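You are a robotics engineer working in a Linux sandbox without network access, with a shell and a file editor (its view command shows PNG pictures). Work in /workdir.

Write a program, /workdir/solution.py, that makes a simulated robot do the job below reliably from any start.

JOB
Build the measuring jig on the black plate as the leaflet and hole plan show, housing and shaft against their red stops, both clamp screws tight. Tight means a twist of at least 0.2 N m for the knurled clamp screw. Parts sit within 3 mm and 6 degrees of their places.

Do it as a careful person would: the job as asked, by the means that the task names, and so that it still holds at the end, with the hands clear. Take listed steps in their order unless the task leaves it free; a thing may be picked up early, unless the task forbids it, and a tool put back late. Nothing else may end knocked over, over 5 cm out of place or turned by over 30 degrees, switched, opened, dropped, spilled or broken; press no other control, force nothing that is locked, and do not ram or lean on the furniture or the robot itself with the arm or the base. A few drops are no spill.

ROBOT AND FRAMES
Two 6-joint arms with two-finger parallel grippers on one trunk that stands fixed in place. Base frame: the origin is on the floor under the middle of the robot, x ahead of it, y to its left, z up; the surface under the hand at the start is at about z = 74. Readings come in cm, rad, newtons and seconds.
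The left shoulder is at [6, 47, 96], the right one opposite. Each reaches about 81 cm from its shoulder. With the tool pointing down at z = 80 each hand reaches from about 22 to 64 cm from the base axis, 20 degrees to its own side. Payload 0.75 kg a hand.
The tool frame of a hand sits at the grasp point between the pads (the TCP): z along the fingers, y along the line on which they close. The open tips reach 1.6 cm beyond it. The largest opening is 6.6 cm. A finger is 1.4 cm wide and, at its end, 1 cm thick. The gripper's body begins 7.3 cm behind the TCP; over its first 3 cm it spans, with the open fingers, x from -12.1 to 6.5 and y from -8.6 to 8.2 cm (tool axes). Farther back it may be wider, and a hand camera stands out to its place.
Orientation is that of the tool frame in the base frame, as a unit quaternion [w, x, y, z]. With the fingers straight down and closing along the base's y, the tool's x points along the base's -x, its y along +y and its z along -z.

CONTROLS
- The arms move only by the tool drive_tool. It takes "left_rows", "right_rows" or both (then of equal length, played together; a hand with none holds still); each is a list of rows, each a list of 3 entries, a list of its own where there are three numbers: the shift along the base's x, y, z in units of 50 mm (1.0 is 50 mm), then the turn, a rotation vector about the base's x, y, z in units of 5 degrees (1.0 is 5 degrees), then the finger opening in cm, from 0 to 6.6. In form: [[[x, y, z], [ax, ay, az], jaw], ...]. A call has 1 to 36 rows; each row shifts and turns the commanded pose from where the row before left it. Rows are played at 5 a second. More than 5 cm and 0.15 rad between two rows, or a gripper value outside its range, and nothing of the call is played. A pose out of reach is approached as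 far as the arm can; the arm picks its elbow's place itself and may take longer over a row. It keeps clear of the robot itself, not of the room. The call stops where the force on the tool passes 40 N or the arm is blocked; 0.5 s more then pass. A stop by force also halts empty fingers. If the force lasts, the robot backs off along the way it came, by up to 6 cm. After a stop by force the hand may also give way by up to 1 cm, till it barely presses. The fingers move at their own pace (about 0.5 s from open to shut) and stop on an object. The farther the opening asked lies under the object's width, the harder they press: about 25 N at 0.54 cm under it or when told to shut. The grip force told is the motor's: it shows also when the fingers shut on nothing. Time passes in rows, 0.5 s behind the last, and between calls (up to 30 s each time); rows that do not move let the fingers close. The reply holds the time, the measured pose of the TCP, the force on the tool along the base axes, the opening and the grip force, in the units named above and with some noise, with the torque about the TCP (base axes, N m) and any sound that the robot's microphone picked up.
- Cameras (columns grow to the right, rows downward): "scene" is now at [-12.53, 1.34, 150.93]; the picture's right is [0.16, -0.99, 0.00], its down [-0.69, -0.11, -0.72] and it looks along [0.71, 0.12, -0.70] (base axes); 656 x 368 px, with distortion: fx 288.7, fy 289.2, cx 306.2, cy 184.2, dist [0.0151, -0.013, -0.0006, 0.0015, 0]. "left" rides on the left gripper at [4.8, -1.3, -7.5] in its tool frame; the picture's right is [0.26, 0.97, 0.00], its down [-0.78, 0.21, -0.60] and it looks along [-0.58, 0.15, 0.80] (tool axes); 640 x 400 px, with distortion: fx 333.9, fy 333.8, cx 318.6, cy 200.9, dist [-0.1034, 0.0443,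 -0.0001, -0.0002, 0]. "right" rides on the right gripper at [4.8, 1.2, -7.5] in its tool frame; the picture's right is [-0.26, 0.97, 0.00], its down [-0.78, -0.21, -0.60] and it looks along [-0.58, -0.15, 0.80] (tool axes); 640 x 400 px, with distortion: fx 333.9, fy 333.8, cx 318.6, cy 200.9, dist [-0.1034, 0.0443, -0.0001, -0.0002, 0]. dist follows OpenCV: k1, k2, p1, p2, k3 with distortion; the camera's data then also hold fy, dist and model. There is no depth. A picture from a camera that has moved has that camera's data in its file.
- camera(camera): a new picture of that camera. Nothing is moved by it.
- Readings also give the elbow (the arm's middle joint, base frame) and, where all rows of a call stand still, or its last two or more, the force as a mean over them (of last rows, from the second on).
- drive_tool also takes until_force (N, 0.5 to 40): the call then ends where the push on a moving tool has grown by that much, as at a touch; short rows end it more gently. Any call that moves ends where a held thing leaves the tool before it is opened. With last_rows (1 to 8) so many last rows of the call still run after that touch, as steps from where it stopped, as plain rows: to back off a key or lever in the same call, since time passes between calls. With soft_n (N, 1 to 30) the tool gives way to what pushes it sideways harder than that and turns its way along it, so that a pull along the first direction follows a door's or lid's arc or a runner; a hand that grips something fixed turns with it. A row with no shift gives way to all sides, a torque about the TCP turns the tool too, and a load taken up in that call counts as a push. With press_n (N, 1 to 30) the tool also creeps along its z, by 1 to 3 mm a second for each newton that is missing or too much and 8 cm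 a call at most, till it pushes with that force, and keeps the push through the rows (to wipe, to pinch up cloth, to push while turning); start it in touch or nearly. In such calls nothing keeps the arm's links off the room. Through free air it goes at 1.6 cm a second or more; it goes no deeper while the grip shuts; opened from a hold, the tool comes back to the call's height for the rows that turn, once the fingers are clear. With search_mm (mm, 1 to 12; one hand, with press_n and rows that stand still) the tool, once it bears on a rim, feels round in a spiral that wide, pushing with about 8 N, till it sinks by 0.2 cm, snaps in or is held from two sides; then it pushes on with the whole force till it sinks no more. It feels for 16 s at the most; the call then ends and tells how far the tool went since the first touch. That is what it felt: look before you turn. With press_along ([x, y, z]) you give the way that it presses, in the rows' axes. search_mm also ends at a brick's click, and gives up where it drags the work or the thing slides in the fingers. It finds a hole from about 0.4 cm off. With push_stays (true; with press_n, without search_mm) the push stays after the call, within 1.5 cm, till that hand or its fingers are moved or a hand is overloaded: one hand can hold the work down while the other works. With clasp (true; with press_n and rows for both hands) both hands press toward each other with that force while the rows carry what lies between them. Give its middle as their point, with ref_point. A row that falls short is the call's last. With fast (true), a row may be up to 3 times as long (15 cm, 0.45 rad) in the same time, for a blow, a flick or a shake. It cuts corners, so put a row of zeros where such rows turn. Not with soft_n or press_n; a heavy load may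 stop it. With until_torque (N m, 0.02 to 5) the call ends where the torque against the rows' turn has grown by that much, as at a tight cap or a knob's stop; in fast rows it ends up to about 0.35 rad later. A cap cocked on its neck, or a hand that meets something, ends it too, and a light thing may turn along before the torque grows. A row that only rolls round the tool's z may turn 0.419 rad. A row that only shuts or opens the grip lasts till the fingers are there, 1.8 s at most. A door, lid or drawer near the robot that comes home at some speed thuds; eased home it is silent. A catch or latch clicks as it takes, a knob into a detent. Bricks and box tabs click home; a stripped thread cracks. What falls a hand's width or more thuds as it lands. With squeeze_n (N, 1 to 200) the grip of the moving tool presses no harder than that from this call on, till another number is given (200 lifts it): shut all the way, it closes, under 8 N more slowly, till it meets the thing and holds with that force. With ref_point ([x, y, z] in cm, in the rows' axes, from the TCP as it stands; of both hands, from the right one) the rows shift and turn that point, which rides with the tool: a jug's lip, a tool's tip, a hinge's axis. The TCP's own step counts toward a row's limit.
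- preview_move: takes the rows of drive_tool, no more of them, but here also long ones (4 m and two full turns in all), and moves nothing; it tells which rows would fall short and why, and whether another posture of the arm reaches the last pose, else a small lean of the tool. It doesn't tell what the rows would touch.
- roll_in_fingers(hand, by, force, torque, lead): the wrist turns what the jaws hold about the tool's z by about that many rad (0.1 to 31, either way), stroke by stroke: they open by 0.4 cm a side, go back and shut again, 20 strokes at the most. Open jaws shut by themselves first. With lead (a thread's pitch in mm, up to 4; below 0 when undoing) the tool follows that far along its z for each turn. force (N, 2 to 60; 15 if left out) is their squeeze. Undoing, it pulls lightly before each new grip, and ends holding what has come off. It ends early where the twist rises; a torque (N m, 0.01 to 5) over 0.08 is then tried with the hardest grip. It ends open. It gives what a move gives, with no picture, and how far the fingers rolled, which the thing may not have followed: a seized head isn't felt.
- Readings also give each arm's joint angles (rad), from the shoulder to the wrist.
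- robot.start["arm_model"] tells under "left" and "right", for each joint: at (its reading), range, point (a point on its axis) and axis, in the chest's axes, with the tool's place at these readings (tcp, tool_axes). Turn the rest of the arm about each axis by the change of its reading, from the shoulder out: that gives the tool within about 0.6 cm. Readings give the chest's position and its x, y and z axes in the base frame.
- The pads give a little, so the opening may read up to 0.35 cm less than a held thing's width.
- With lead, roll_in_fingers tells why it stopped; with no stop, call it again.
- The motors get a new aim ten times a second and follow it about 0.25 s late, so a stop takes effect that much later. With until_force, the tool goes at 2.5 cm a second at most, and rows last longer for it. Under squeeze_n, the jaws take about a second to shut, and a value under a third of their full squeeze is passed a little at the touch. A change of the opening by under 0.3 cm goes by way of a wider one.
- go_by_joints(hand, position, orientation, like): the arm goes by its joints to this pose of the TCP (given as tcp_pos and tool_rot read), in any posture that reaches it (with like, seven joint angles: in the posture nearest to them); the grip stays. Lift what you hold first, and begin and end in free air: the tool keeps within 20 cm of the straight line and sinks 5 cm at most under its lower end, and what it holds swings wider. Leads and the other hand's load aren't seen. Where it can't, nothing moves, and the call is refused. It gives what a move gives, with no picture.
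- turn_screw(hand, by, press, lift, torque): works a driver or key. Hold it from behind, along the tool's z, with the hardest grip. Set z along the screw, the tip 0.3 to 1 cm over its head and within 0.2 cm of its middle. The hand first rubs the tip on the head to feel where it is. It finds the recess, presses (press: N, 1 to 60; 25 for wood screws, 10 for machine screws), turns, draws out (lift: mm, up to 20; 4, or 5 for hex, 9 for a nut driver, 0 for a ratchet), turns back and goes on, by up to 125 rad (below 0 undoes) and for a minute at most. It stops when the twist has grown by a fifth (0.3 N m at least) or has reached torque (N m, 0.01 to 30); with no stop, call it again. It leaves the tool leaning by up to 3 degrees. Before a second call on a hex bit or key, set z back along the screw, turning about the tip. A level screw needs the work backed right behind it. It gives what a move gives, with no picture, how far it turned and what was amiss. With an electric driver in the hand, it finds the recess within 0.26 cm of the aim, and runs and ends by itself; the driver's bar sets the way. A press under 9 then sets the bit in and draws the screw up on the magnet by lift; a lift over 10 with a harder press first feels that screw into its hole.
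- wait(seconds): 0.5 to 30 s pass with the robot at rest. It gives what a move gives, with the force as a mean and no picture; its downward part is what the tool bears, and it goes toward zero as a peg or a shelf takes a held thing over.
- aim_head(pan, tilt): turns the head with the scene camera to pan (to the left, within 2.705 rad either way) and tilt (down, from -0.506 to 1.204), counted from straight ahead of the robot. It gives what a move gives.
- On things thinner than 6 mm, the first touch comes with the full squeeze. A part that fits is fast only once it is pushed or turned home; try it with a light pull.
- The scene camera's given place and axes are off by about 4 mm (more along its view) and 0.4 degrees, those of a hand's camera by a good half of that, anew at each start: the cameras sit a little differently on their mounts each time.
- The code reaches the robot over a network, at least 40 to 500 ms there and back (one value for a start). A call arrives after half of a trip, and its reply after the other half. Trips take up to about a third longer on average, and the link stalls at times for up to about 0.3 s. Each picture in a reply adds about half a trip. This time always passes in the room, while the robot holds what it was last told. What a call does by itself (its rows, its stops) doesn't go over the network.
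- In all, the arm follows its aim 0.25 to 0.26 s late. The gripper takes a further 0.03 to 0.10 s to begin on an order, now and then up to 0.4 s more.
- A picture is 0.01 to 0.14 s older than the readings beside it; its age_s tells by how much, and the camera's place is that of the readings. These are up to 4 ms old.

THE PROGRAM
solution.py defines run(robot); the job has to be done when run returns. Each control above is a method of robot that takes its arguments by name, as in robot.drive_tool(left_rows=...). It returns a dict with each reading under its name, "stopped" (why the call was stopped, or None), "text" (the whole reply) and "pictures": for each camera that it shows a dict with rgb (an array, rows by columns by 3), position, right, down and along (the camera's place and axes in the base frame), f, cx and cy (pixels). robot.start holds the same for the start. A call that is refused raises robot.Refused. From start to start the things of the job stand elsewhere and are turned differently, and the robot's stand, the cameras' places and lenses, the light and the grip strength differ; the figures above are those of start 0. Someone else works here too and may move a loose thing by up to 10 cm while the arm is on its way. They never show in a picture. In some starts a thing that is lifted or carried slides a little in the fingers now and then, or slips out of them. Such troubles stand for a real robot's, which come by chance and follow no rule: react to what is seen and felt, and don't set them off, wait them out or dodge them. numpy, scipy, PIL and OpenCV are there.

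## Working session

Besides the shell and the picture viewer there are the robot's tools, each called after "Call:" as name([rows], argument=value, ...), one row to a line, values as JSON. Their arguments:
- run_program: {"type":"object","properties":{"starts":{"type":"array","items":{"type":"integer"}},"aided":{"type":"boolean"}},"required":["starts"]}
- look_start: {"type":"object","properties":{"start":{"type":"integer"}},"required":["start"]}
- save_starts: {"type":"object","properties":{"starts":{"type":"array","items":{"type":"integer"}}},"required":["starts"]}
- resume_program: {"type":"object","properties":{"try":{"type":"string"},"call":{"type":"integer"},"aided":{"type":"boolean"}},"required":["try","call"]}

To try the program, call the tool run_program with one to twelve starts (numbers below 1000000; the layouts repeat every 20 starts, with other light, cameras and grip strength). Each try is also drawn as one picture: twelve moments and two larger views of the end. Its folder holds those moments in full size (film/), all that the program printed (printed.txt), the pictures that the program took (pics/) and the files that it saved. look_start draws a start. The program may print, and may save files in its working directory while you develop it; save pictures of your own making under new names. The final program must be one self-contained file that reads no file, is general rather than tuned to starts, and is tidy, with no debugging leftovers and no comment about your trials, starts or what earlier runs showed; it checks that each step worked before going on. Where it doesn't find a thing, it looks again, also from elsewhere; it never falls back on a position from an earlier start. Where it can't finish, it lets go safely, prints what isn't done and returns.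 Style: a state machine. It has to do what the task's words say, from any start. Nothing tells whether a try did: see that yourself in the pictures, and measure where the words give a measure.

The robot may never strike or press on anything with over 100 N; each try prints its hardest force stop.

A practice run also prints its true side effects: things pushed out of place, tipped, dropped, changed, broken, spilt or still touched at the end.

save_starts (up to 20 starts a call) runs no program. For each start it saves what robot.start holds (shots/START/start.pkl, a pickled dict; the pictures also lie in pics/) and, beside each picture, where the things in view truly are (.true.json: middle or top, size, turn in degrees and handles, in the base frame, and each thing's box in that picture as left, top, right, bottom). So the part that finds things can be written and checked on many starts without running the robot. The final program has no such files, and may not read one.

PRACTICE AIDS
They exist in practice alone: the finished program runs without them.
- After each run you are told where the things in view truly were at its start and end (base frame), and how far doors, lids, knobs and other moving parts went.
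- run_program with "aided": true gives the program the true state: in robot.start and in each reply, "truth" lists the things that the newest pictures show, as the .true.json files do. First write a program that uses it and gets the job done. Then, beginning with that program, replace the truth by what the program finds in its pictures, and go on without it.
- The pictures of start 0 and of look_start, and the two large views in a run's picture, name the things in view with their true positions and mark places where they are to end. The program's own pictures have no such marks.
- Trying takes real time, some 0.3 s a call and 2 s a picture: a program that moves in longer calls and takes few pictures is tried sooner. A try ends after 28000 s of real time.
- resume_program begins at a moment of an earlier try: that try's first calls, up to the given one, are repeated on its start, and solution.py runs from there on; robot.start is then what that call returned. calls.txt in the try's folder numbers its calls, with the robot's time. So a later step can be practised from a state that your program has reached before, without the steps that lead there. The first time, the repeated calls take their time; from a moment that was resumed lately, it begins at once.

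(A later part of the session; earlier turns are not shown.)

```bash
cd /workdir && cat src/s0*.py src/s10_geometry.py src/s15_shapes.py
```

```text
"""Builds the measuring jig on the hole plate with two soft arms and three cameras.

Lengths are in cm and angles in rad. Poses are 4x4 matrices, often stacked along leading axes.
The world frame is the plate's: origin in the middle of its top face, x away from the robot,
y to the left and z up.
"""
import heapq
import itertools

import cv2
import numpy as np
from scipy.optimize import least_squares
from scipy.spatial import ConvexHull
from scipy.spatial.transform import Rotation

X, Y, Z = 0, 1, 2
DEG = np.pi / 180


# ---------------------------------------------------------------------------------------------
# Geometry
# ---------------------------------------------------------------------------------------------

def turn(axis, angle):
    """Pose(s) that turn about one coordinate axis."""
    angle = np.asarray(angle, float)
    i, j = (axis + 1) % 3, (axis + 2) % 3
    out = np.zeros(angle.shape + (4, 4))
    out[..., axis, axis] = out[..., 3, 3] = 1
    out[..., i, i] = out[..., j, j] = np.cos(angle)
    out[..., j, i] = np.sin(angle)
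    out[..., i, j] = -np.sin(angle)
    return out


def shift(x=0.0, y=0.0, z=0.0):
    """Pose(s) that only shift."""
    offset = np.stack(np.broadcast_arrays(x, y, z), -1)
    out = np.tile(np.eye(4), offset.shape[:-1] + (1, 1))
    out[..., :3, 3] = offset
    return out


def pose_from(rotation, position):
    out = shift(*position)
    out[:3, :3] = rotation
    return out


def place(pose):
    return pose[..., :3, 3]


def inverse(pose):
    out = np.zeros_like(pose)
    out[..., :3, :3] = np.swapaxes(pose[..., :3, :3], -1, -2)
    out[..., :3, 3] = -(out[..., :3, :3] @ pose[..., :3, 3:])[..., 0]
    out[..., 3, 3] = 1
    return out


def apply(pose, points):
    """Points (n, 3) carried by the pose(s)."""
    return points @ np.swapaxes(pose[..., :3, :3], -1, -2) + pose[..., None, :3, 3]


def nudged(pose, step):
    """The pose shifted by step[:3] and turned about its own origin by step[3:], in outer axes."""
    rotation = Rotation.from_rotvec(step[3:]).as_matrix()
    return pose_from(rotation @ pose[:3, :3], place(pose) + step[:3])


def gap(start, end):
    """The step for which nudged(start, step) is end."""
    rotation = end[..., :3, :3] @ np.swapaxes(start[..., :3, :3], -1, -2)
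    return np.concatenate([place(end) - place(start), Rotation.from_matrix(rotation).as_rotvec()], -1)


def length(vectors):
    return np.sqrt((vectors * vectors).sum(-1))


def unit(vectors):
    return vectors / np.maximum(length(vectors), 1e-9)[..., None]


def grid(*axes):
    """All combinations of the given values, one to a row."""
    return np.stack(np.meshgrid(*axes, indexing='ij'), -1).reshape(-1, len(axes)).astype(float)


# ---------------------------------------------------------------------------------------------
# Kinematics, in the frame of a shoulder. Joints: waist, upper arm from the vertical, bend of
# the elbow, roll of the forearm, pitch of the wrist, spin of the hand.
# ---------------------------------------------------------------------------------------------

UPPER_ARM, FOREARM, HAND = 30.594, 30.0, 19.97
ELBOW_CRANK = 0.1974
JOINT_LOW = np.array([-2.2, -1.2, 0.25, -2.0, 0.25, -2.98])
JOINT_HIGH = np.array([2.2, 1.38, 2.7, 2.0, 2.13, 2.98])
FLANGE = turn(Y, np.pi / 2)


def links(joints):
    """Poses of elbow, wrist and tool."""
    waist, upper, bend, roll, pitch, spin = np.moveaxis(joints, -1, 0)
    elbow = turn(Z, waist) @ turn(Y, upper) @ shift(z=UPPER_ARM) @ turn(Y, bend - np.pi / 2)
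    wrist = elbow @ shift(x=FOREARM) @ turn(X, roll)
    return elbow, wrist, wrist @ turn(Y, pitch) @ turn(X, spin) @ FLANGE @ shift(z=HAND)


def forward(joints):
    return links(joints)[2]


def backward(tool):
    """Joints for the tool pose(s); beyond the reach the elbow comes out straight."""
    wrist = place(tool) - HAND * tool[..., :3, Z]
    waist = np.arctan2(wrist[..., Y], wrist[..., X])
    span = np.clip(length(wrist), 1.0, UPPER_ARM + FOREARM)
    bend = np.arccos(np.clip((span ** 2 - UPPER_ARM ** 2 - FOREARM ** 2) / (2 * UPPER_ARM * FOREARM), -1, 1))
    upper = (np.arctan2(length(wrist[..., :2]), wrist[..., Z])
             - np.arctan2(FOREARM * np.sin(bend), UPPER_ARM + FOREARM * np.cos(bend)))
    rest = turn(Y, np.pi / 2 - upper - bend) @ turn(Z, -waist) @ tool @ FLANGE.T
    return np.stack([waist, upper, bend, np.arctan2(rest[..., 1, 0], -rest[..., 2, 0]),
                     np.arccos(np.clip(rest[..., 0, 0], -1, 1)), np.arctan2(rest[..., 0, 1], rest[..., 0, 2])], -1)


def weight_torques(joints, load=0.0):
    """Rough torque (N m) of the arm's weight and of a load (kg) about each joint."""
    elbow, wrist, tool = links(joints)
    torques = np.zeros(np.shape(joints))
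    weights = [(place(elbow) / 2, 0.8, 1), ((place(elbow) + place(wrist)) / 2, 0.75, 2),
               ((place(wrist) + place(tool)) / 2, 0.8, 4), (place(tool), load, 4)]
    axes = [(1, elbow[..., :3, Y], 0.0), (2, elbow[..., :3, Y], place(elbow)),
            (3, wrist[..., :3, X], place(wrist)), (4, wrist[..., :3, Y], place(wrist))]
    for (centre, mass, last), (joint, axis, pivot) in itertools.product(weights, axes):
        if joint <= last:
            lever = centre - pivot
            torques[..., joint] += 0.0981 * mass * (lever[..., X] * axis[..., Y] - lever[..., Y] * axis[..., X])
    return torques


# ---------------------------------------------------------------------------------------------
# Shapes, each a union of convex pieces
# ---------------------------------------------------------------------------------------------

def circle(radius, z=0.0, x=0.0, y=0.0, count=24):
    angles = (np.arange(count) + 0.5) * 2 * np.pi / count
    return np.c_[x + radius * np.cos(angles), y + radius * np.sin(angles), np.full(count, z)]


def lathe(*profile):
    """Corners of a turned piece, given as (radius, z) pairs."""
    return np.vstack([circle(radius, z) for radius, z in profile])


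def rod(radius, bottom, top, chamfer=0.0):
    return lathe((radius - chamfer, bottom), (radius, bottom + chamfer), (radius, top - chamfer), (radius - chamfer, top))


def sphere(radius, z):
    heights = np.linspace(-1, 1, 202)[1:-1]
    angles, widths = np.arange(200) * np.pi * (3 - 5 ** 0.5), np.sqrt(1 - heights ** 2)
    return np.c_[widths * np.cos(angles), widths * np.sin(angles), heights] * radius * 1.012 + [0, 0, z]


def prism(outline, axis, low, high):
    return np.vstack([np.insert(np.array(outline, float), axis, end, axis=1) for end in (low, high)])


class Shape:
    """`marks` are (radius, z, x, y, facing) of the rims of holes, which show but are no obstacle."""

    def __init__(self, pieces, marks=(), spacing=0.25):
        self.corners = np.vstack(pieces)
        self.centre = (self.corners.min(0) + self.corners.max(0)) / 2
        self.radius = length(self.corners - self.centre).max()
        hulls = [ConvexHull(piece) for piece in pieces]
        self.planes = [np.unique(hull.equations.round(6), axis=0) for hull in hulls]
        rows = []
        for hull, own in zip(hulls, self.planes):
            found = np.vstack([self.along_edge(*hull.points[np.delete(hull.simplices[face], k)],
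                                               *hull.equations[[face, other], :3], spacing)
                               for (face, k), other in np.ndenumerate(hull.neighbors)
                               if face < other and hull.equations[face, :3] @ hull.equations[other, :3] < 0.9999])
            for planes in self.planes:
                if planes is not own:
                    found = found[(found[:, :3] @ planes[:, :3].T + planes[:, 3]).max(1) > 0.01]
            rows.append(found)
        self.skin = np.vstack([self.corners] + [found[:, :3] for found in rows])
        self.skin = self.skin[np.unique((self.skin / spacing).round(), axis=0, return_index=True)[1]]
        for radius, z, x, y, facing in marks:
            rim = circle(radius, z, x, y, 16)
            rows += [self.along_edge(a, b, [0, 0, facing], [0, 0, facing], spacing) for a, b in zip(rim, np.roll(rim, 1, 0))]
        rows = np.vstack(rows)
        self.points, self.tangents, self.first, self.second = np.split(rows[:, :12], 4, axis=1)
        self.lengths = rows[:, 12]
        bend = (self.first * self.second).sum(1)
        self.sharp = (bend < 0.82) | (bend > 0.99999)

    @staticmethod
    def along_edge(start, end, first, second, spacing):
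        count = int(length(end - start) / spacing) + 1
        points = start + (np.arange(count)[:, None] + 0.5) / count * (end - start)
        return np.c_[points, np.tile(np.r_[unit(end - start), first, second, length(end - start) / count], (count, 1))]

    def distance(self, points):
        """Distance to the shape, negative inside; a little short off its corners."""
        return np.min([(points @ planes[:, :3].T + planes[:, 3]).max(-1) for planes in self.planes], axis=0)

    def entry(self, eye, rays, grow=0.0):
        """How far along each ray the shape, grown by a margin, begins; infinite for a miss."""
        nearest = np.full(len(rays), np.inf)
        for planes in self.planes:
            slope = rays @ planes[:, :3].T
            slope[np.abs(slope) < 1e-9] = 1e-9
            crossing = (grow - planes[:, :3] @ eye - planes[:, 3]) / slope
            enters = np.where(slope < 0, crossing, 0).max(1)
            leaves = np.where(slope > 0, crossing, np.inf).min(1)
            nearest = np.where(enters < leaves, np.minimum(nearest, enters), nearest)
        return nearest

    def edges(self, eye):
        """Indices of the edge points that show from here, the directions across them, and which of
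        them lie on the outline, where that direction points outward."""
        sight = self.points - eye
        first, second = (sight * self.first).sum(1) < 0, (sight * self.second).sum(1) < 0
        index = np.nonzero((first != second) | (first & self.sharp))[0]
        index = index[self.entry(eye, sight[index], -0.015) > 1 - 0.03 / length(sight[index])]
        across = unit(np.cross(self.tangents[index], sight[index]))
        across *= np.where((across * (self.first + self.second)[index]).sum(1) < 0, -1, 1)[:, None]
        return index, across, np.isinf(self.entry(eye, sight[index] + 0.06 * across))


def box(half_x, half_y, bottom, top):
    return grid([-half_x, half_x], [-half_y, half_y], [bottom, top])


# Parts that go into a hole have their origin where the spigot begins, and z up.
SPIGOT = lathe((0.32, -1.2), (0.39, -1.05), (0.39, 0))
REST = Shape([SPIGOT, rod(0.9, 0, 2.0, 0.07)])
STOP = Shape([SPIGOT, lathe((0.59, 0), (0.59, 4.25), (0.42, 4.42))])
HEEL = Shape([SPIGOT, rod(0.79, 0, 3.19), lathe((0.3, 3.19), (0.3, 3.68), (0.2, 3.8))])
BALL = Shape([SPIGOT, lathe((0.9, 0), (0.9, 1.4), (0.29, 1.8)), rod(0.29, 1.8, 3.6), sphere(1.0, 4.42)])
VEE = Shape([SPIGOT] + [prism([(0, 0), (side * 1.4, 0), (side * 1.4, 3.0), (side * 1.13, 3.0), (0, 1.87)], Y, -0.7, 0.7)
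                        for side in (-1, 1)])
HOUSING = Shape([grid([-4.1, 6.7], [-4.2, 2.4], [0, 1.2]), rod(1.75, 1.2, 2.8)], [(1.07, 2.8, 0, 0, 1)], 0.4)
SHAFT = Shape([rod(0.8, -5.03, 5.03), rod(1.2, -1.3, 1.3)], spacing=0.35)
STRAP = Shape([prism([(x, side * y) for x, y in ((-3.8, 0.6), (-2.65, 0.9), (3.8, 0.9)) for side in (-1, 1)], Z, 0, 1)],
              [(radius, z, x, 0, 2 * z - 1) for radius, x in ((0.45, 0), (0.35, 3)) for z in (0, 1)], 0.3)
SCREW = Shape([rod(0.34, -4.95, 0), rod(0.8, 0, 0.9), rod(1.3, 0.9, 2.1)])

# What stays where it is. The plate's origin is on its top, that of the others on the table.
TABLE = -2.0
PLATE = Shape([box(8.25, 14.3, TABLE, 0), box(8.25, 16.4, TABLE, TABLE + 0.35)], spacing=1.0)
PIN_RACK = Shape([box(10.65, 7.6, 0, 2.1), box(10.65, 9.0, 0, 0.4)], spacing=0.8)
SCREW_RACK = Shape([box(1.5, 5.05, 0, 3.75), box(1.5, 6.6, 0, 0.4)], spacing=0.5)
CRADLE = Shape([box(6.2, 2.2, 0, 0.25)] + [box(0.45, 0.3, 0.25, 1.55) + at for at in grid([-3.8, 3.8], [-1.15, 1.15], [0])],
               spacing=0.5)
SHEET = Shape([prism([(0, 0), (14.85, 25.9), (15.5, 25.9), (19, 0)], Y, -21, 21)], spacing=3.0)

# The robot's own deck (base frame); the foot of an arm and a parked arm (frame of its shoulder).
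DECK = Shape([grid([-45, 18.5], [-68, 68], [76, 83.3])], spacing=10.0)
TURRET = Shape([rod(9.5, -13, 4)], spacing=5.0)
PARKED_ARM = Shape([grid([-10, 37], [-10, 10], [-4, 36])], spacing=10.0)

# The finger on the tool's +y side with the gripper shut, and the rest of the hand.
FINGER_PIECES = [np.vstack([grid([-0.25, 0.75], [0.03, 0.28], [1.8]), grid([-2.6, 2.35], [0.6, 3.0], [-5.3]),
                            grid([-2.9, 2.65], [1.2], [-5.3])]),
                 np.vstack([grid([-2.3, 2.2], [0.8, 2.7], [-4.2]), grid([-2.9, 2.85], [0.6, 3.0], [-5.3]),
                            grid([-2.4, 2.4], [0.6, 4.0], [-7.3])])]
FINGERS = {side: Shape([piece * [1, side, 1] for piece in FINGER_PIECES], spacing=0.5) for side in (-1, 1)}


def finger_bodies(tool, opening):
    return [(shape, tool @ shift(y=side * opening / 2)) for side, shape in FINGERS.items()]


def hull_points(corners, spacing):
    """Points all over the faces of a convex piece, about `spacing` apart."""
    hull, points = ConvexHull(corners), []
    for a, b, c in hull.points[hull.simplices]:
        shares = grid(*[np.linspace(0, 1, int(2 * max(length(b - a), length(c - a)) / spacing) + 2)] * 2)
        points.append(a + shares[shares.sum(1) < 1.001] @ [b - a, c - a])
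    points = np.vstack([hull.points[hull.vertices]] + points)
    first = np.unique((points / spacing).round(), axis=0, return_index=True)[1]
    return points[np.union1d(first, np.arange(len(hull.vertices)))]


FINGER_POINTS = np.vstack([hull_points(FINGER_PIECES[0], 0.7), hull_points(FINGER_PIECES[1], 1.5)])
PALM_POINTS = np.vstack([hull_points(grid(*sides), spacing) for *sides, spacing in (
    ([-2.7, 2.2], [-8.6, 8.6], [-10, -7.3], 1.6), ([2.2, 6.5], [-2.9, 2.9], [-10.3, -7.3], 1.5),
    ([-12.1, -6.5], [-2.4, 2.4], [-14.3, -9.7], 2.0), ([-6.5, 2.5], [-3.5, 3.5], [-23, -10], 3.5))])


def hand_points(opening):
    """Points on the hand in the tool frame, and the room (cm) that each needs around it."""
    finger = FINGER_POINTS + [0, opening / 2, 0]
    points = np.vstack([finger, finger * [1, -1, 1], PALM_POINTS])
    return points, np.interp(points[:, Z], [-10, -5, 1.8], [0.9, 0.35, 0.1])


def clearance(poses, points, needs, bodies, floor=TABLE, enough=1.0):
    """For each pose: how much more room than they need its points have, up to `enough`."""
    world = apply(poses, points)
    room = np.minimum(world[..., Z] - floor - needs, enough)
    for shape, pose in bodies:
        corners = apply(pose, shape.corners)
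        low, high = corners.min(0) - enough - 1, corners.max(0) + enough + 1
        i, j = np.nonzero((world[..., Z] < high[Z]) & (world[..., Y] > low[Y]) & (world[..., Y] < high[Y]))
        near = (world[i, j, X] > low[X]) & (world[i, j, X] < high[X])
        i, j = i[near], j[near]
        room[i, j] = np.minimum(room[i, j], shape.distance(apply(inverse(pose), world[i, j])) - needs[j])
    return room.min(-1)cat: 'src/s0*.py': No such file or directory
```

```bash
cd /workdir && cat src/s20_arm.py src/s30_view.py
```

```text
# ---------------------------------------------------------------------------------------------
# One arm: its calibrated model and a controller that allows for the friction in its joints
# ---------------------------------------------------------------------------------------------

FULL_OPENING = 6.6
READ_JOINTS = [0, 1, 3, 4, 5, 6]
SAGGING_JOINTS = [1, 2, 3, 4]
OFFSETS, LENS, SAG, FOOT = slice(0, 6), slice(6, 12), slice(12, 16), slice(16, 22)
ERROR_SPREAD = np.repeat([0.04, 0.18, 0.004, 0.002, 0.35, 0.005], [6, 3, 3, 4, 3, 3])
EASY_JOINTS = [0, 3, 4, 5]
LAG_RANGE = np.array([0.006, 0.03, 0.02, 0.008, 0.008, 0.008])


class Setback(Exception):
    """A step did not work; the state machine looks again and tries anew."""


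def camera_pose(picture):
    """Where the robot says that the camera of this picture is, in the base frame."""
    axes = np.array([picture['right'], picture['down'], picture['along']]).T
    return pose_from(Rotation.from_matrix(axes).as_matrix(), picture['position'])


class Arm:
    """`errors` holds how far the joints' readings, the camera's mount and the arm's foot are off,
    and how much the links sag. `trim` is what the latest sight of the plate added to the joints."""

    def __init__(self, robot, side):
        self.robot, self.side = robot, side
        chest = np.array(robot.start['chest position'])
        self.shoulder = shift(*(chest + robot.start['arm_model'][side]['point'][1]))
        self.mount = inverse(self.read_tool(robot.start)) @ camera_pose(robot.start['pictures'][side])
        self.base = np.eye(4)
        self.errors, self.trim = np.zeros(len(ERROR_SPREAD)), np.zeros(6)
        self.load, self.jaw = 0.0, FULL_OPENING
        self.held, self.grip = None, None
        self.lag_learnt = np.zeros((2, 6))
        self.take(robot.start)
        self.aim, self.aim_known = self.joints.copy(), False

    def read_tool(self, reply):
        w, x, y, z = reply[self.side + '_tool_rot']
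        return pose_from(Rotation.from_quat([x, y, z, w]).as_matrix(), reply[self.side + '_tcp_pos'])

    def take(self, reply):
        self.reply = reply
        self.joints = backward(inverse(self.shoulder) @ self.read_tool(reply))
        self.opening = reply[self.side + '_opening']

    def bending(self, joints, errors, load):
        angles = np.zeros(np.shape(joints)) + errors[OFFSETS]
        angles[..., SAGGING_JOINTS] += errors[SAG] * weight_torques(joints, load)[..., SAGGING_JOINTS]
        return angles

    def foot(self, base, errors):
        return nudged(base @ self.shoulder, errors[FOOT])

    def tool(self, joints=None):
        """True pose of the tool in the world at these readings."""
        joints = self.joints if joints is None else joints
        return self.foot(self.base, self.errors) @ forward(joints + self.trim + self.bending(joints, self.errors, self.load))

    def joints_for(self, tool):
        """The readings at which the tool truly has this pose."""
        true = backward(inverse(self.foot(self.base, self.errors)) @ tool)
        joints = true - self.trim - self.bending(true - self.errors[OFFSETS], self.errors, self.load)
        joints[..., 2] = np.where(true[..., 2] > 0, joints[..., 2], 0.0)
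        return joints

    def lens(self, errors=None):
        """True pose of the camera in the tool frame."""
        return nudged(self.mount, (self.errors if errors is None else errors)[LENS])

    def lag(self, joints, way):
        """How far the command must lie from the joints for them to slide the given way (-1 or 1)."""
        torque = weight_torques(joints, self.load)
        middle = torque * [0, -2.65, -1.6, 0, -1.0, 0] + [0, -6, 0, 0, 0, 0]
        half = np.abs(torque) * [0, 1.45, 2.3, 0, 1.0, 0] + [2, 8.5, 1, 2.5, 2.5, 2.5]
        return (middle + way * half) / 1000 + np.where(way > 0, self.lag_learnt[1], self.lag_learnt[0])

    def play(self, aims, jaws=None, **options):
        """Send the command through these joint angles, one to a row unless that is too long a step.
        Returns whether all rows were played."""
        jaws = np.full(len(aims), self.jaw) if jaws is None else jaws
        rows = []
        for aim, jaw in zip(aims, jaws):
            step = gap(forward(self.aim), forward(aim))
            count = int(max(length(step[:3]) / 4.5, length(step[3:]) / 0.14)) + 1
            poses = forward(np.linspace(self.aim, aim, count + 1))
            rows += [[(s[:3] / 5).tolist(), (s[3:] / DEG / 5).tolist(), float(jaw)] for s in gap(poses[:-1], poses[1:])]
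            self.aim = aim
        self.jaw = float(jaws[-1])
        for first in range(0, len(rows), 36):
            self.take(self.robot.drive_tool(**{self.side + '_rows': rows[first:first + 36]}, **options))
            if self.reply['stopped'] or any('out of reach' in key or 'fall' in key for key in self.reply):
                self.lose_aim()
                return False
        return True

    def lose_aim(self):
        self.aim = self.joints + (self.lag(self.joints, -1) + self.lag(self.joints, 1)) / 2
        self.aim_known = False

    def find_aim(self):
        """In free air: set the command to a known pose close to where the hand is."""
        joints = np.clip(self.joints + self.lag(self.joints, -1), JOINT_LOW, JOINT_HIGH)
        tool = self.shoulder @ forward(joints)
        x, y, z, w = Rotation.from_matrix(tool[:3, :3]).as_quat()
        self.take(self.robot.go_by_joints(hand=self.side, position=place(tool).tolist(), orientation=[w, x, y, z],
                                          like=self.reply[self.side + '_joint angles']))
        self.aim, self.aim_known = joints, True

    def follow(self, path, learn=True, **options):
        """Lead the joints through these readings. Each joint's slack is taken up before it turns."""
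        before = self.joints
        path = np.vstack([before, path])
        lag = np.clip(self.aim - before, self.lag(before, -1), self.lag(before, 1))
        aims, way = [], np.zeros(6)
        for k in range(1, len(path)):
            ahead = path[min(k + 2, len(path) - 1)] - path[k - 1]
            way = np.where(np.abs(ahead) > 0.0006, np.sign(ahead), way)
            lag = np.where(way != 0, self.lag(path[k], way), lag)
            if k == 1 and len(path) > 2:
                aims.append(before + lag)
            aims.append(path[k] + lag)
        if not self.play(aims + aims[-1:], **options):
            return False
        if learn:
            miss = np.clip(path[-1] - self.joints, -0.01, 0.01) * [0.5, 0.8, 0.7, 0.4, 0.4, 0.4]
            self.lag_learnt += np.array([way < 0, way > 0]) * miss
            self.lag_learnt = np.clip(self.lag_learnt, -LAG_RANGE, LAG_RANGE)
        return True

    def line(self, goal, pace=0.6):
        """Readings along the straight way from the tool's pose to the goal, `pace` cm to a row."""
        start = self.tool()
        step = gap(start, goal)
        count = int(max(length(step[:3]) / pace, length(step[3:]) / 0.1)) + 1
        return self.joints_for(np.array([nudged(start, step * k / count) for k in range(1, count + 1)]))

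    def slide(self, goal, pace=0.6, **options):
        path = self.line(goal, pace)
        if (path[:, 2] < 0.15).any() or (np.abs(path[:, 5]) > 3.04).any():
            raise Setback('a move would leave the reach of the arm')
        if not self.follow(path, **options):
            raise Setback('the %s arm was stopped: %s' % (self.side, self.reply['stopped'] or 'out of reach'))

    def settle(self, goal, point=np.eye(4), across=0.06, height=0.15, tries=6):
        """Correct until `point` (in the tool frame) is where the goal puts it. Returns the miss."""
        for _ in range(tries):
            now = self.tool() @ point
            miss = gap(now, goal @ point)
            if abs(miss[Z]) > height or length(miss[3:]) > 1.2 * DEG:
                self.follow([self.joints_for(goal)])
            elif length(miss[:2]) > across:
                rates = gap(now, self.tool(self.joints + 0.001 * np.eye(6)[EASY_JOINTS]) @ point) / 0.001
                weights = np.array([30, 30, 4, 30, 30, 30])
                system = np.vstack([rates.T * weights[:, None], 40 * np.eye(4)])
                joints = self.joints.copy()
                joints[EASY_JOINTS] += np.linalg.lstsq(system, np.r_[miss * weights, np.zeros(4)], rcond=None)[0]
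                self.follow([joints])
            else:
                break
        return gap(self.tool() @ point, goal @ point)

    def set_jaw(self, opening, rows=3, **options):
        self.play([self.aim] * rows, np.full(rows, opening), **options)


# ---------------------------------------------------------------------------------------------
# Pictures, and the plate's ringed holes as the measure for all cameras
# ---------------------------------------------------------------------------------------------

PITCH = 3.0
HOLES = {row + str(column + 1): np.array([(2 - r) * PITCH, (4 - column) * PITCH, 0.0])
         for r, row in enumerate('ABCDE') for column in range(9)}
THREADED = ('B6', 'D4')
PLAIN_HOLES = np.array([at for name, at in HOLES.items() if name not in THREADED])
RING_STEP = 0.04


def sample(image, pixels):
    """The image's values at these (..., 2) sub-pixel places."""
    flat = pixels.reshape(-1, 2).astype(np.float32)
    padded = np.pad(flat, ((0, -len(flat) % 512 + 512), (0, 0))).reshape(-1, 512, 2)
    values = cv2.remap(image, padded, None, cv2.INTER_LINEAR, borderMode=cv2.BORDER_REPLICATE)
    return values.reshape((-1,) + image.shape[2:])[:len(flat)].reshape(pixels.shape[:-1] + image.shape[2:])


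def peak_offset(before, at, after):
    """Where the parabola through three samples peaks, counted from the middle one."""
    return np.clip((before - after) / np.minimum(2 * (before - 2 * at + after), -1e-9), -0.5, 0.5)


class Camera:
    """A lens at a pose in the world."""

    def __init__(self, picture, pose):
        self.pose = pose
        self.size = np.array(picture['rgb'].shape[1::-1])
        self.focal = np.array([picture['f'], picture.get('fy', picture['f'])])
        self.centre = np.array([picture['cx'], picture['cy']])
        self.distortion = np.array(picture.get('dist', np.zeros(5)))

    def pixels(self, points, pose=None):
        pose = self.pose if pose is None else pose
        local = (points - place(pose)) @ pose[:3, :3]
        flat = local[..., :2] / np.maximum(local[..., 2:], 1e-3)
        k1, k2, p1, p2, k3 = self.distortion
        square = np.minimum((flat * flat).sum(-1, keepdims=True), 2.5)
        scale = 1 + square * (k1 + square * (k2 + square * k3)) + 2 * np.clip(flat, -2, 2) @ [[p2], [p1]]
        return np.clip((flat * scale + square * [p2, p1]) * self.focal + self.centre, -5000, 5000)

    def inside(self, pixels, margin=2):
        return ((pixels >= margin) & (pixels <= self.size - 1 - margin)).all(-1)

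    def rays(self, pixels):
        matrix = np.array([[self.focal[0], 0, self.centre[0]], [0, self.focal[1], self.centre[1]], [0, 0, 1]])
        flat = cv2.undistortPoints(np.array(pixels, float).reshape(-1, 1, 2), matrix, self.distortion)[:, 0]
        return unit(np.c_[flat, np.ones(len(flat))]) @ self.pose[:3, :3].T

    def on_level(self, pixels, height):
        """Where the rays through these pixels come down to this height."""
        rays = self.rays(pixels)
        return place(self.pose) + rays * ((height - self.pose[Z, 3]) / np.minimum(rays[:, Z], -1e-3))[:, None]


def ring_template():
    radius = length(grid(*[np.arange(-18, 19) * RING_STEP] * 2)).reshape(37, 37)
    return cv2.GaussianBlur(np.select([radius < 0.48, radius < 0.64], [0, 1], 0.25).astype(np.float32), (0, 0), 1.3)


RING = ring_template()


def find_rings(view, pose, holes, reach):
    """The holes whose rings show within `reach` of where they should, and their pixels."""
    half = 18 + int(reach / RING_STEP)
    patch = grid(*[np.arange(-half, half + 1) * RING_STEP] * 2, [0]).reshape(2 * half + 1, 2 * half + 1, 3)
    holes = holes[view.inside(view.pixels(holes, pose), 8) & (unit(place(pose) - holes)[:, Z] > 0.15)]
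    found, spots = [], []
    for hole in holes:
        match = cv2.matchTemplate(sample(view.grey, view.pixels(hole + patch, pose)), RING, cv2.TM_CCOEFF_NORMED)
        i, j = np.unravel_index(match.argmax(), match.shape)
        if match[i, j] > 0.7 and 0 < min(i, j) and max(i, j) < len(match) - 1:
            offset = [i + peak_offset(*match[i - 1:i + 2, j]), j + peak_offset(*match[i, j - 1:j + 2])]
            found.append(hole)
            spots.append(hole + np.r_[(np.array(offset) - (half - 18)) * RING_STEP, 0])
    return np.reshape(found, (-1, 3)), view.pixels(np.reshape(spots, (-1, 3)), pose)


def resect(view, pose, points, pixels, spread):
    """The camera pose that shows the points at these pixels, within `spread` (cm, rad) of the
    given one. Also returns the root of the information that the points give, and their misses."""
    def misses(step):
        return (view.pixels(points, nudged(pose, step)) - pixels).ravel() / 0.25

    fit = least_squares(lambda step: np.r_[misses(step), step / np.repeat(spread, 3)], np.zeros(6),
                        loss='soft_l1', x_scale=[1] * 3 + [0.05] * 3, max_nfev=40)
    return nudged(pose, fit.x), fit.jac[:-6], length(misses(fit.x).reshape(-1, 2)) * 0.25


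def guess_from_lattice(view):
    """A first camera pose for an arm that is not calibrated yet: lock on to the lattice of rings,
    then count off the holes by the plate's ends and its two brass rings."""
    step = 2 * RING_STEP
    xs, ys = np.arange(-13, 13, step), np.arange(-19, 19, step)
    pixels = view.pixels(grid(xs, ys, [0])).reshape(len(xs), len(ys), 2)
    match = cv2.matchTemplate(sample(view.grey, pixels), RING[::2, ::2], cv2.TM_CCOEFF_NORMED)
    match *= view.inside(pixels[9:-9, 9:-9], 8)
    i, j = np.nonzero((match > 0.68) & (match == cv2.dilate(match, np.ones((15, 15)))))
    spots = pixels[i + 9, j + 9]
    if len(spots) < 10:
        return None
    pose, seen = view.pose, view.on_level(spots, 0)
    seed = seen[(np.abs(length(seen[:, None] - seen) - PITCH) < 0.5).sum(1).argmax()]
    node = np.round(seed / PITCH) * PITCH
    pose = shift(*(node - seed)) @ pose
    for radius in (5, 7.5, 11, 30):
        view.pose, given = pose, view.pose
        seen, view.pose = view.on_level(spots, 0), given
        nodes = np.round(seen / PITCH) * PITCH
        near = (length(seen - nodes) < 0.8) & (length(nodes - node) < radius)
        pose = resect(view, pose, nodes[near], spots[near], (2.0, 0.1))[0]
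    circle = 0.62 * np.c_[np.cos(np.arange(12) * 30 * DEG), np.sin(np.arange(12) * 30 * DEG), np.zeros(12)]
    choices = []
    for move in grid(np.arange(-2, 3), np.arange(-2, 3), [0]) * PITCH:
        on_plate = (np.abs(nodes[near] + move) < [7, 13, 1]).all(1)
        rings = np.array([HOLES[name] for name in THREADED])[:, None] + circle - move
        colour = np.median(sample(view.rgb, view.pixels(rings, pose)), 1).astype(float)
        brass = ((colour[:, 0] > 1.35 * colour[:, 2] + 10) & (colour[:, 1] > 1.2 * colour[:, 2])).sum()
        choices.append((3 * brass - 2 * (~on_plate).sum(), brass, tuple(move)))
    choices.sort(reverse=True)
    if choices[0][1] == 0 or choices[0][0] < choices[1][0] + 2:
        return None
    return shift(*choices[0][2]) @ pose


def pose_from_rings(view, pose, holes, spread):
    """Refine a camera pose on the rings; None if too few of them show."""
    for reach in (0.55, 0.16):
        points, pixels = find_rings(view, pose, holes, reach)
        if len(points) < 4:
            return None
        pose, root, misses = resect(view, pose, points, pixels, spread)
    return (pose, root, len(points)) if np.median(misses) < 0.5 else None


class Calibration:
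    """Fits the arms' errors and the robot's place in the world to all sightings of the plate."""

    def __init__(self, arms, base):
        self.arms, self.first_base, self.sightings = arms, base, []
        self.values = np.zeros(4 + len(arms) * len(ERROR_SPREAD))
        self.spread = np.r_[1.5, 1.5, 0.4, 0.04, np.tile(ERROR_SPREAD, len(arms))]
        self.install()

    def unpack(self, values):
        return shift(*values[:3]) @ turn(Z, values[3]) @ self.first_base, values[4:].reshape(len(self.arms), -1)

    def install(self):
        base, errors = self.unpack(self.values)
        for arm, own in zip(self.arms, errors):
            arm.base, arm.errors, arm.trim = base, own, np.zeros(6)

    def count(self, arm):
        return sum(sighting[0] is arm for sighting in self.sightings)

    def add(self, arm, pose, root):
        covariance = np.linalg.inv(root.T @ root + 1e-3 * np.eye(6)) + np.diag([0.03 ** 2] * 3 + [0.001 ** 2] * 3)
        self.sightings.append((arm, arm.joints, arm.load, pose, np.linalg.cholesky(np.linalg.inv(covariance)).T))
        groups = [[np.array(column) for column in list(zip(*[s for s in self.sightings if s[0] is one]))[1:]]
                  for one in self.arms]

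        def misses(scaled):
            base, errors = self.unpack(scaled * self.spread)
            out = [scaled]
            for one, own, group in zip(self.arms, errors, groups):
                if group:
                    joints, loads, poses, weights = group
                    model = one.foot(base, own) @ forward(joints + one.bending(joints, own, loads)) @ one.lens(own)
                    out.append((weights @ gap(poses, model)[..., None]).ravel())
            return np.concatenate(out)

        self.values = least_squares(misses, self.values / self.spread, loss='soft_l1', f_scale=2.5,
                                    max_nfev=12).x * self.spread
        self.install()
```

```bash
cd /workdir && cat src/s35_fit.py src/s40_scene.py
```

```text
# ---------------------------------------------------------------------------------------------
# Fitting shapes to the edges in pictures
# ---------------------------------------------------------------------------------------------

def ramp(values, low, high):
    return np.clip((values - low) / (high - low), 0, 1)


def hidden(bodies, eye, points, grow=0.05):
    """Which points have one of the (shape, pose) bodies between them and the eye."""
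    covered = np.zeros(len(points), bool)
    for shape, pose in bodies:
        local = apply(inverse(pose), np.vstack([eye, points]))
        sight = local[1:] - local[0]
        nearest = np.clip(sight @ (shape.centre - local[0]) / (sight * sight).sum(1), 0, 1)
        near = length(local[0] + nearest[:, None] * sight - shape.centre) < shape.radius + grow
        if near.any():
            covered[near] |= shape.entry(local[0], sight[near], grow) < 1 - (3 * grow + 0.1) / length(sight[near])
    return covered


class View(Camera):
    """A picture; `fingers` are the bodies of the hand that took it, and `slack` is how far (cm) the
    picture may be out of line with others."""

    def __init__(self, picture, pose, fingers=(), slack=0.04):
        super().__init__(picture, pose)
        self.rgb, self.fingers, self.slack = picture['rgb'], list(fingers), slack
        self.grey = cv2.cvtColor(self.rgb, cv2.COLOR_RGB2GRAY).astype(np.float32)
        self.smooth = cv2.GaussianBlur(self.rgb.astype(np.float32), (0, 0), 0.7)

    def shows(self, points, bodies=(), margin=3):
        seen = self.inside(self.pixels(points), margin)
        seen[seen] = ~(hidden(self.fingers, place(self.pose), points[seen], 0.1)
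                       | hidden(bodies, place(self.pose), points[seen]))
        return seen

    def contrast(self, profiles):
        """Strength of the steps along colour profiles; a change of hue counts more than one of shade."""
        mean = profiles.mean(-2, keepdims=True) + 12
        steps = (profiles[..., 2:, :] - profiles[..., :-2, :]) / length(mean)[..., None]
        shade = (steps * unit(mean)).sum(-1)
        return np.sqrt(shade ** 2 + 6 * np.maximum((steps * steps).sum(-1) - shade ** 2, 0))


class HandView(View):
    """A picture from a hand's camera. It follows later changes of the arm's calibration."""

    def __init__(self, arm):
        self.picture = arm.robot.camera(camera=arm.side)['pictures'][arm.side]
        arm.joints = backward(inverse(arm.shoulder) @ camera_pose(self.picture) @ inverse(arm.mount))
        self.arm, self.joints, self.opening = arm, arm.joints, arm.opening
        super().__init__(self.picture, np.eye(4))
        self.update()

    def update(self):
        self.tool = self.arm.tool(self.joints)
        self.pose, self.fingers = self.tool @ self.arm.lens(), finger_bodies(self.tool, self.opening)


class Edges:
    """The edge points of a posed shape that one view shows."""

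    def __init__(self, view, shape, pose, bodies):
        index, across, outline = shape.edges(apply(inverse(pose), place(view.pose)[None])[0])
        seen = view.shows(apply(pose, shape.points[index]), bodies)
        index, self.view, self.outline = index[seen], view, outline[seen]
        self.points, self.across = shape.points[index], across[seen]
        sight = unit(apply(pose, self.points) - place(view.pose))
        self.lengths = shape.lengths[index] * length(np.cross(shape.tangents[index] @ pose[:3, :3].T, sight))
        self.weights = self.lengths * np.where(self.outline, 1.0, 0.5)
        self.offset = np.zeros(3)

    def search(self, pose, reach):
        """For each point: where it is, the way across, how far that way (cm) the likeliest edge
        lies, that edge's strength from 0 to 1, and the size of a pixel."""
        points, across = apply(pose, self.points) + self.offset, self.across @ pose[:3, :3].T
        pixels = self.view.pixels(points)
        way = (self.view.pixels(points + 0.01 * across) - pixels) / 0.01
        pixel = 1 / np.maximum(length(way), 1e-3)
        way *= pixel[:, None]
        spread = max(reach / np.median(pixel), 1.3)
        steps = np.arange(-int(2 * spread) - 2, int(2 * spread) + 3)
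        line = pixels[:, None] + steps[:, None] * way[:, None]
        sideways = way[:, None, ::-1] * [1.5, -1.5]
        profiles = sample(self.view.smooth, np.array([line - sideways, line, line + sideways]))
        strength = self.view.contrast(profiles.mean(0))
        middle = strength[:, 1:-1]
        peaks = (middle >= strength[:, :-2]) & (middle > strength[:, 2:])
        merit = peaks * middle / (middle + 0.15) * np.exp(-0.5 * (steps[2:-2] / spread) ** 2)
        best, rows = merit.argmax(1), np.arange(len(points))
        found = steps[best + 2] + peak_offset(*(strength[rows, best + k] for k in range(3)))
        return points, across, found * pixel, ramp(middle[rows, best], 0.03, 0.14) * peaks[rows, best], pixel


def fit(shape, pose, views, spread, bodies=(), reaches=(0.3, 0.2, 0.12, 0.07, 0.05), prior=None):
    """Move the pose onto the edges in the views, within `spread` (3 cm, 3 rad; outer axes) of the
    prior. Returns the pose, the share of its edges that are there, and their total length."""
    middle = shift(*shape.centre)
    prior = (pose if prior is None else prior) @ middle
    offsets = np.zeros((len(views), 3))
    for stage, reach in enumerate(reaches):
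        if stage % 2 == 0:
            sets = [Edges(view, shape, pose, bodies) for view in views]
        rates, misses, weights, sizes = [], [], [], []
        for k, edges in enumerate(sets):
            if len(edges.points):
                edges.offset = offsets[k]
                points, across, found, strength, pixel = edges.search(pose, reach)
                rate = np.zeros((len(points), 6 + offsets.size))
                rate[:, :6] = np.c_[across, np.cross(points - place(pose @ middle), across)]
                rate[:, 6 + 3 * k:9 + 3 * k] = across
                rates.append(rate), misses.append(found), sizes.append(np.hypot(0.02, 0.45 * pixel))
                weights.append(np.c_[edges.weights, strength])
        if not rates:
            return pose, 0.0, 0.0
        rates, misses, (weights, strength), sizes = np.vstack(rates), np.hstack(misses), np.vstack(weights).T, np.hstack(sizes)
        stiffness = 1 / np.r_[spread, np.repeat([view.slack for view in views], 3)] ** 2
        pull = np.r_[gap(pose @ middle, prior), -offsets.ravel()]
        step = np.zeros(len(pull))
        for scale in (1.0, 0.6, 0.4, 0.4):
            outlying = ((misses - rates @ step) / np.maximum(scale * reach, 1.3 * sizes)) ** 2
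            trust = weights * strength / sizes ** 2 / (1 + outlying) ** 2
            step = np.linalg.solve(rates.T * trust @ rates + np.diag(stiffness), rates.T @ (trust * misses) + stiffness * pull)
        pose = nudged(pose @ middle, step[:6]) @ inverse(middle)
        offsets += step[6:].reshape(-1, 3)
    support = strength * np.exp(-0.5 * ((misses - rates @ step) / (2 * sizes)) ** 2)
    return pose, (weights @ support) / weights.sum(), weights.sum()


# ---------------------------------------------------------------------------------------------
# Colours, and the large things in the head camera's picture
# ---------------------------------------------------------------------------------------------

def chroma(view):
    """Logarithms of red and of blue against green, and the brightness."""
    logs = np.log(view.smooth + 8)
    return logs[..., 0] - logs[..., 1], logs[..., 2] - logs[..., 1], view.smooth.mean(-1)


def table_cover(view):
    """How surely each pixel shows the table's teal mat."""
    red, blue, _ = chroma(view)
    return ramp(-red, 0.22, 0.36) * ramp(-np.abs(blue), -0.42, -0.28)


def best_pose(view, poses, probes):
    """The pose, among or close to these, that lays each set of probe points on its map."""
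    for step in (None, 0.5, 0.2):
        if step:
            moves = grid(*[np.arange(-3, 4) * step] * 3)
            poses = best @ shift(moves[:, 0], moves[:, 1]) @ turn(Z, moves[:, 2] * 2 * DEG)
        scores = np.ones(len(poses))
        for points, image in probes:
            scores = scores * sample(image.astype(np.float32), view.pixels(apply(poses, points))).mean(-1)
            keep = np.argsort(-scores)[:len(poses) // 4 + 300]
            poses, scores = poses[keep], scores[keep]
        best = poses[0]
    return best, scores[0]


def frame_points(half_x, half_y, count):
    """Points round a rectangle."""
    along = np.linspace(-1, 1, count)
    return np.vstack([grid(along, [-1, 1], [0]), grid([-1, 1], along[1:-1], [0])]) * [half_x, half_y, 0]


def poses_on_table(height):
    spots = grid(np.arange(26, 96, 1.5), np.arange(-60, 61, 1.5), np.arange(-30, 31, 5))
    return shift(spots[:, 0], spots[:, 1], height) @ turn(Z, spots[:, 2] * DEG)


def find_plate(view, table_height):
    """The plate's pose in the view's frame: a dark rectangle with the mat around it. None if unsure."""
    mat, brightness = table_cover(view), chroma(view)[2]
    dark = (1 - mat) * ramp(-brightness / np.median(brightness[mat > 0.5]), -1.7, -1.1)
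    probes = [(frame_points(10.6, 19, 4) + [-0.6, 0, -1], mat), (grid([-4.5, 1.5, 4.5], np.arange(-10.5, 11, 6), [0]), dark),
              (frame_points(7.6, 15.4, 9), 1 - mat), (frame_points(9.8, 17.8, 9) + [-0.8, 0, 0], mat)]
    pose, score = best_pose(view, poses_on_table(table_height - TABLE), probes)
    return pose if score > 0.25 else None


def find_sheets(view, plate):
    """The poses of the leaflet and the hole plan: pale borders that lean back behind the plate."""
    mat, (red, blue, brightness) = table_cover(view), chroma(view)
    pale = ramp(-np.hypot(red, blue), -0.35, -0.2) * ramp(brightness / np.median(brightness[mat > 0.5]), 0.7, 1.1)
    face = turn(Y, -60 * DEG) @ shift(x=14.85)
    probes = [(grid([-1.6], np.linspace(-19, 19, 7), [0]), mat), (apply(face, frame_points(14.0, 20.2, 7)), pale),
              (apply(face, frame_points(15.9, 22.0, 7)), 1 - pale), (apply(face, grid([-13.8, -9, -3], np.linspace(-19, 19, 7), [0])), 1 - mat)]
    poses, sheets = poses_on_table(plate[Z, 3] + TABLE), []
    poses = poses[poses[:, X, 3] > plate[X, 3] + 6]
    for _ in range(2):
        pose, score = best_pose(view, poses, probes)
        if score > 0.25:
            sheets.append(pose)
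        poses = poses[length(place(poses) - place(pose)) > 30]
    return sheets


def mat_outline(views):
    """Corners (x, y) of the mat, as far as the views show it."""
    points = []
    for view in views:
        cover = cv2.morphologyEx((table_cover(view)[::2, ::2] > 0.5).astype(np.uint8), cv2.MORPH_OPEN, np.ones((5, 5)))
        count, labels, stats, _ = cv2.connectedComponentsWithStats(cover)
        if count > 1:
            large = 1 + np.nonzero(stats[1:, cv2.CC_STAT_AREA] > 0.2 * stats[1:, cv2.CC_STAT_AREA].max())[0]
            rows, columns = np.nonzero(np.isin(labels, large)[::3, ::3])
            points.append(view.on_level(6 * np.c_[columns, rows], TABLE)[:, :2])
    points = np.vstack(points)
    points = points[length(points) < 95]
    return points[ConvexHull(points).vertices]
```

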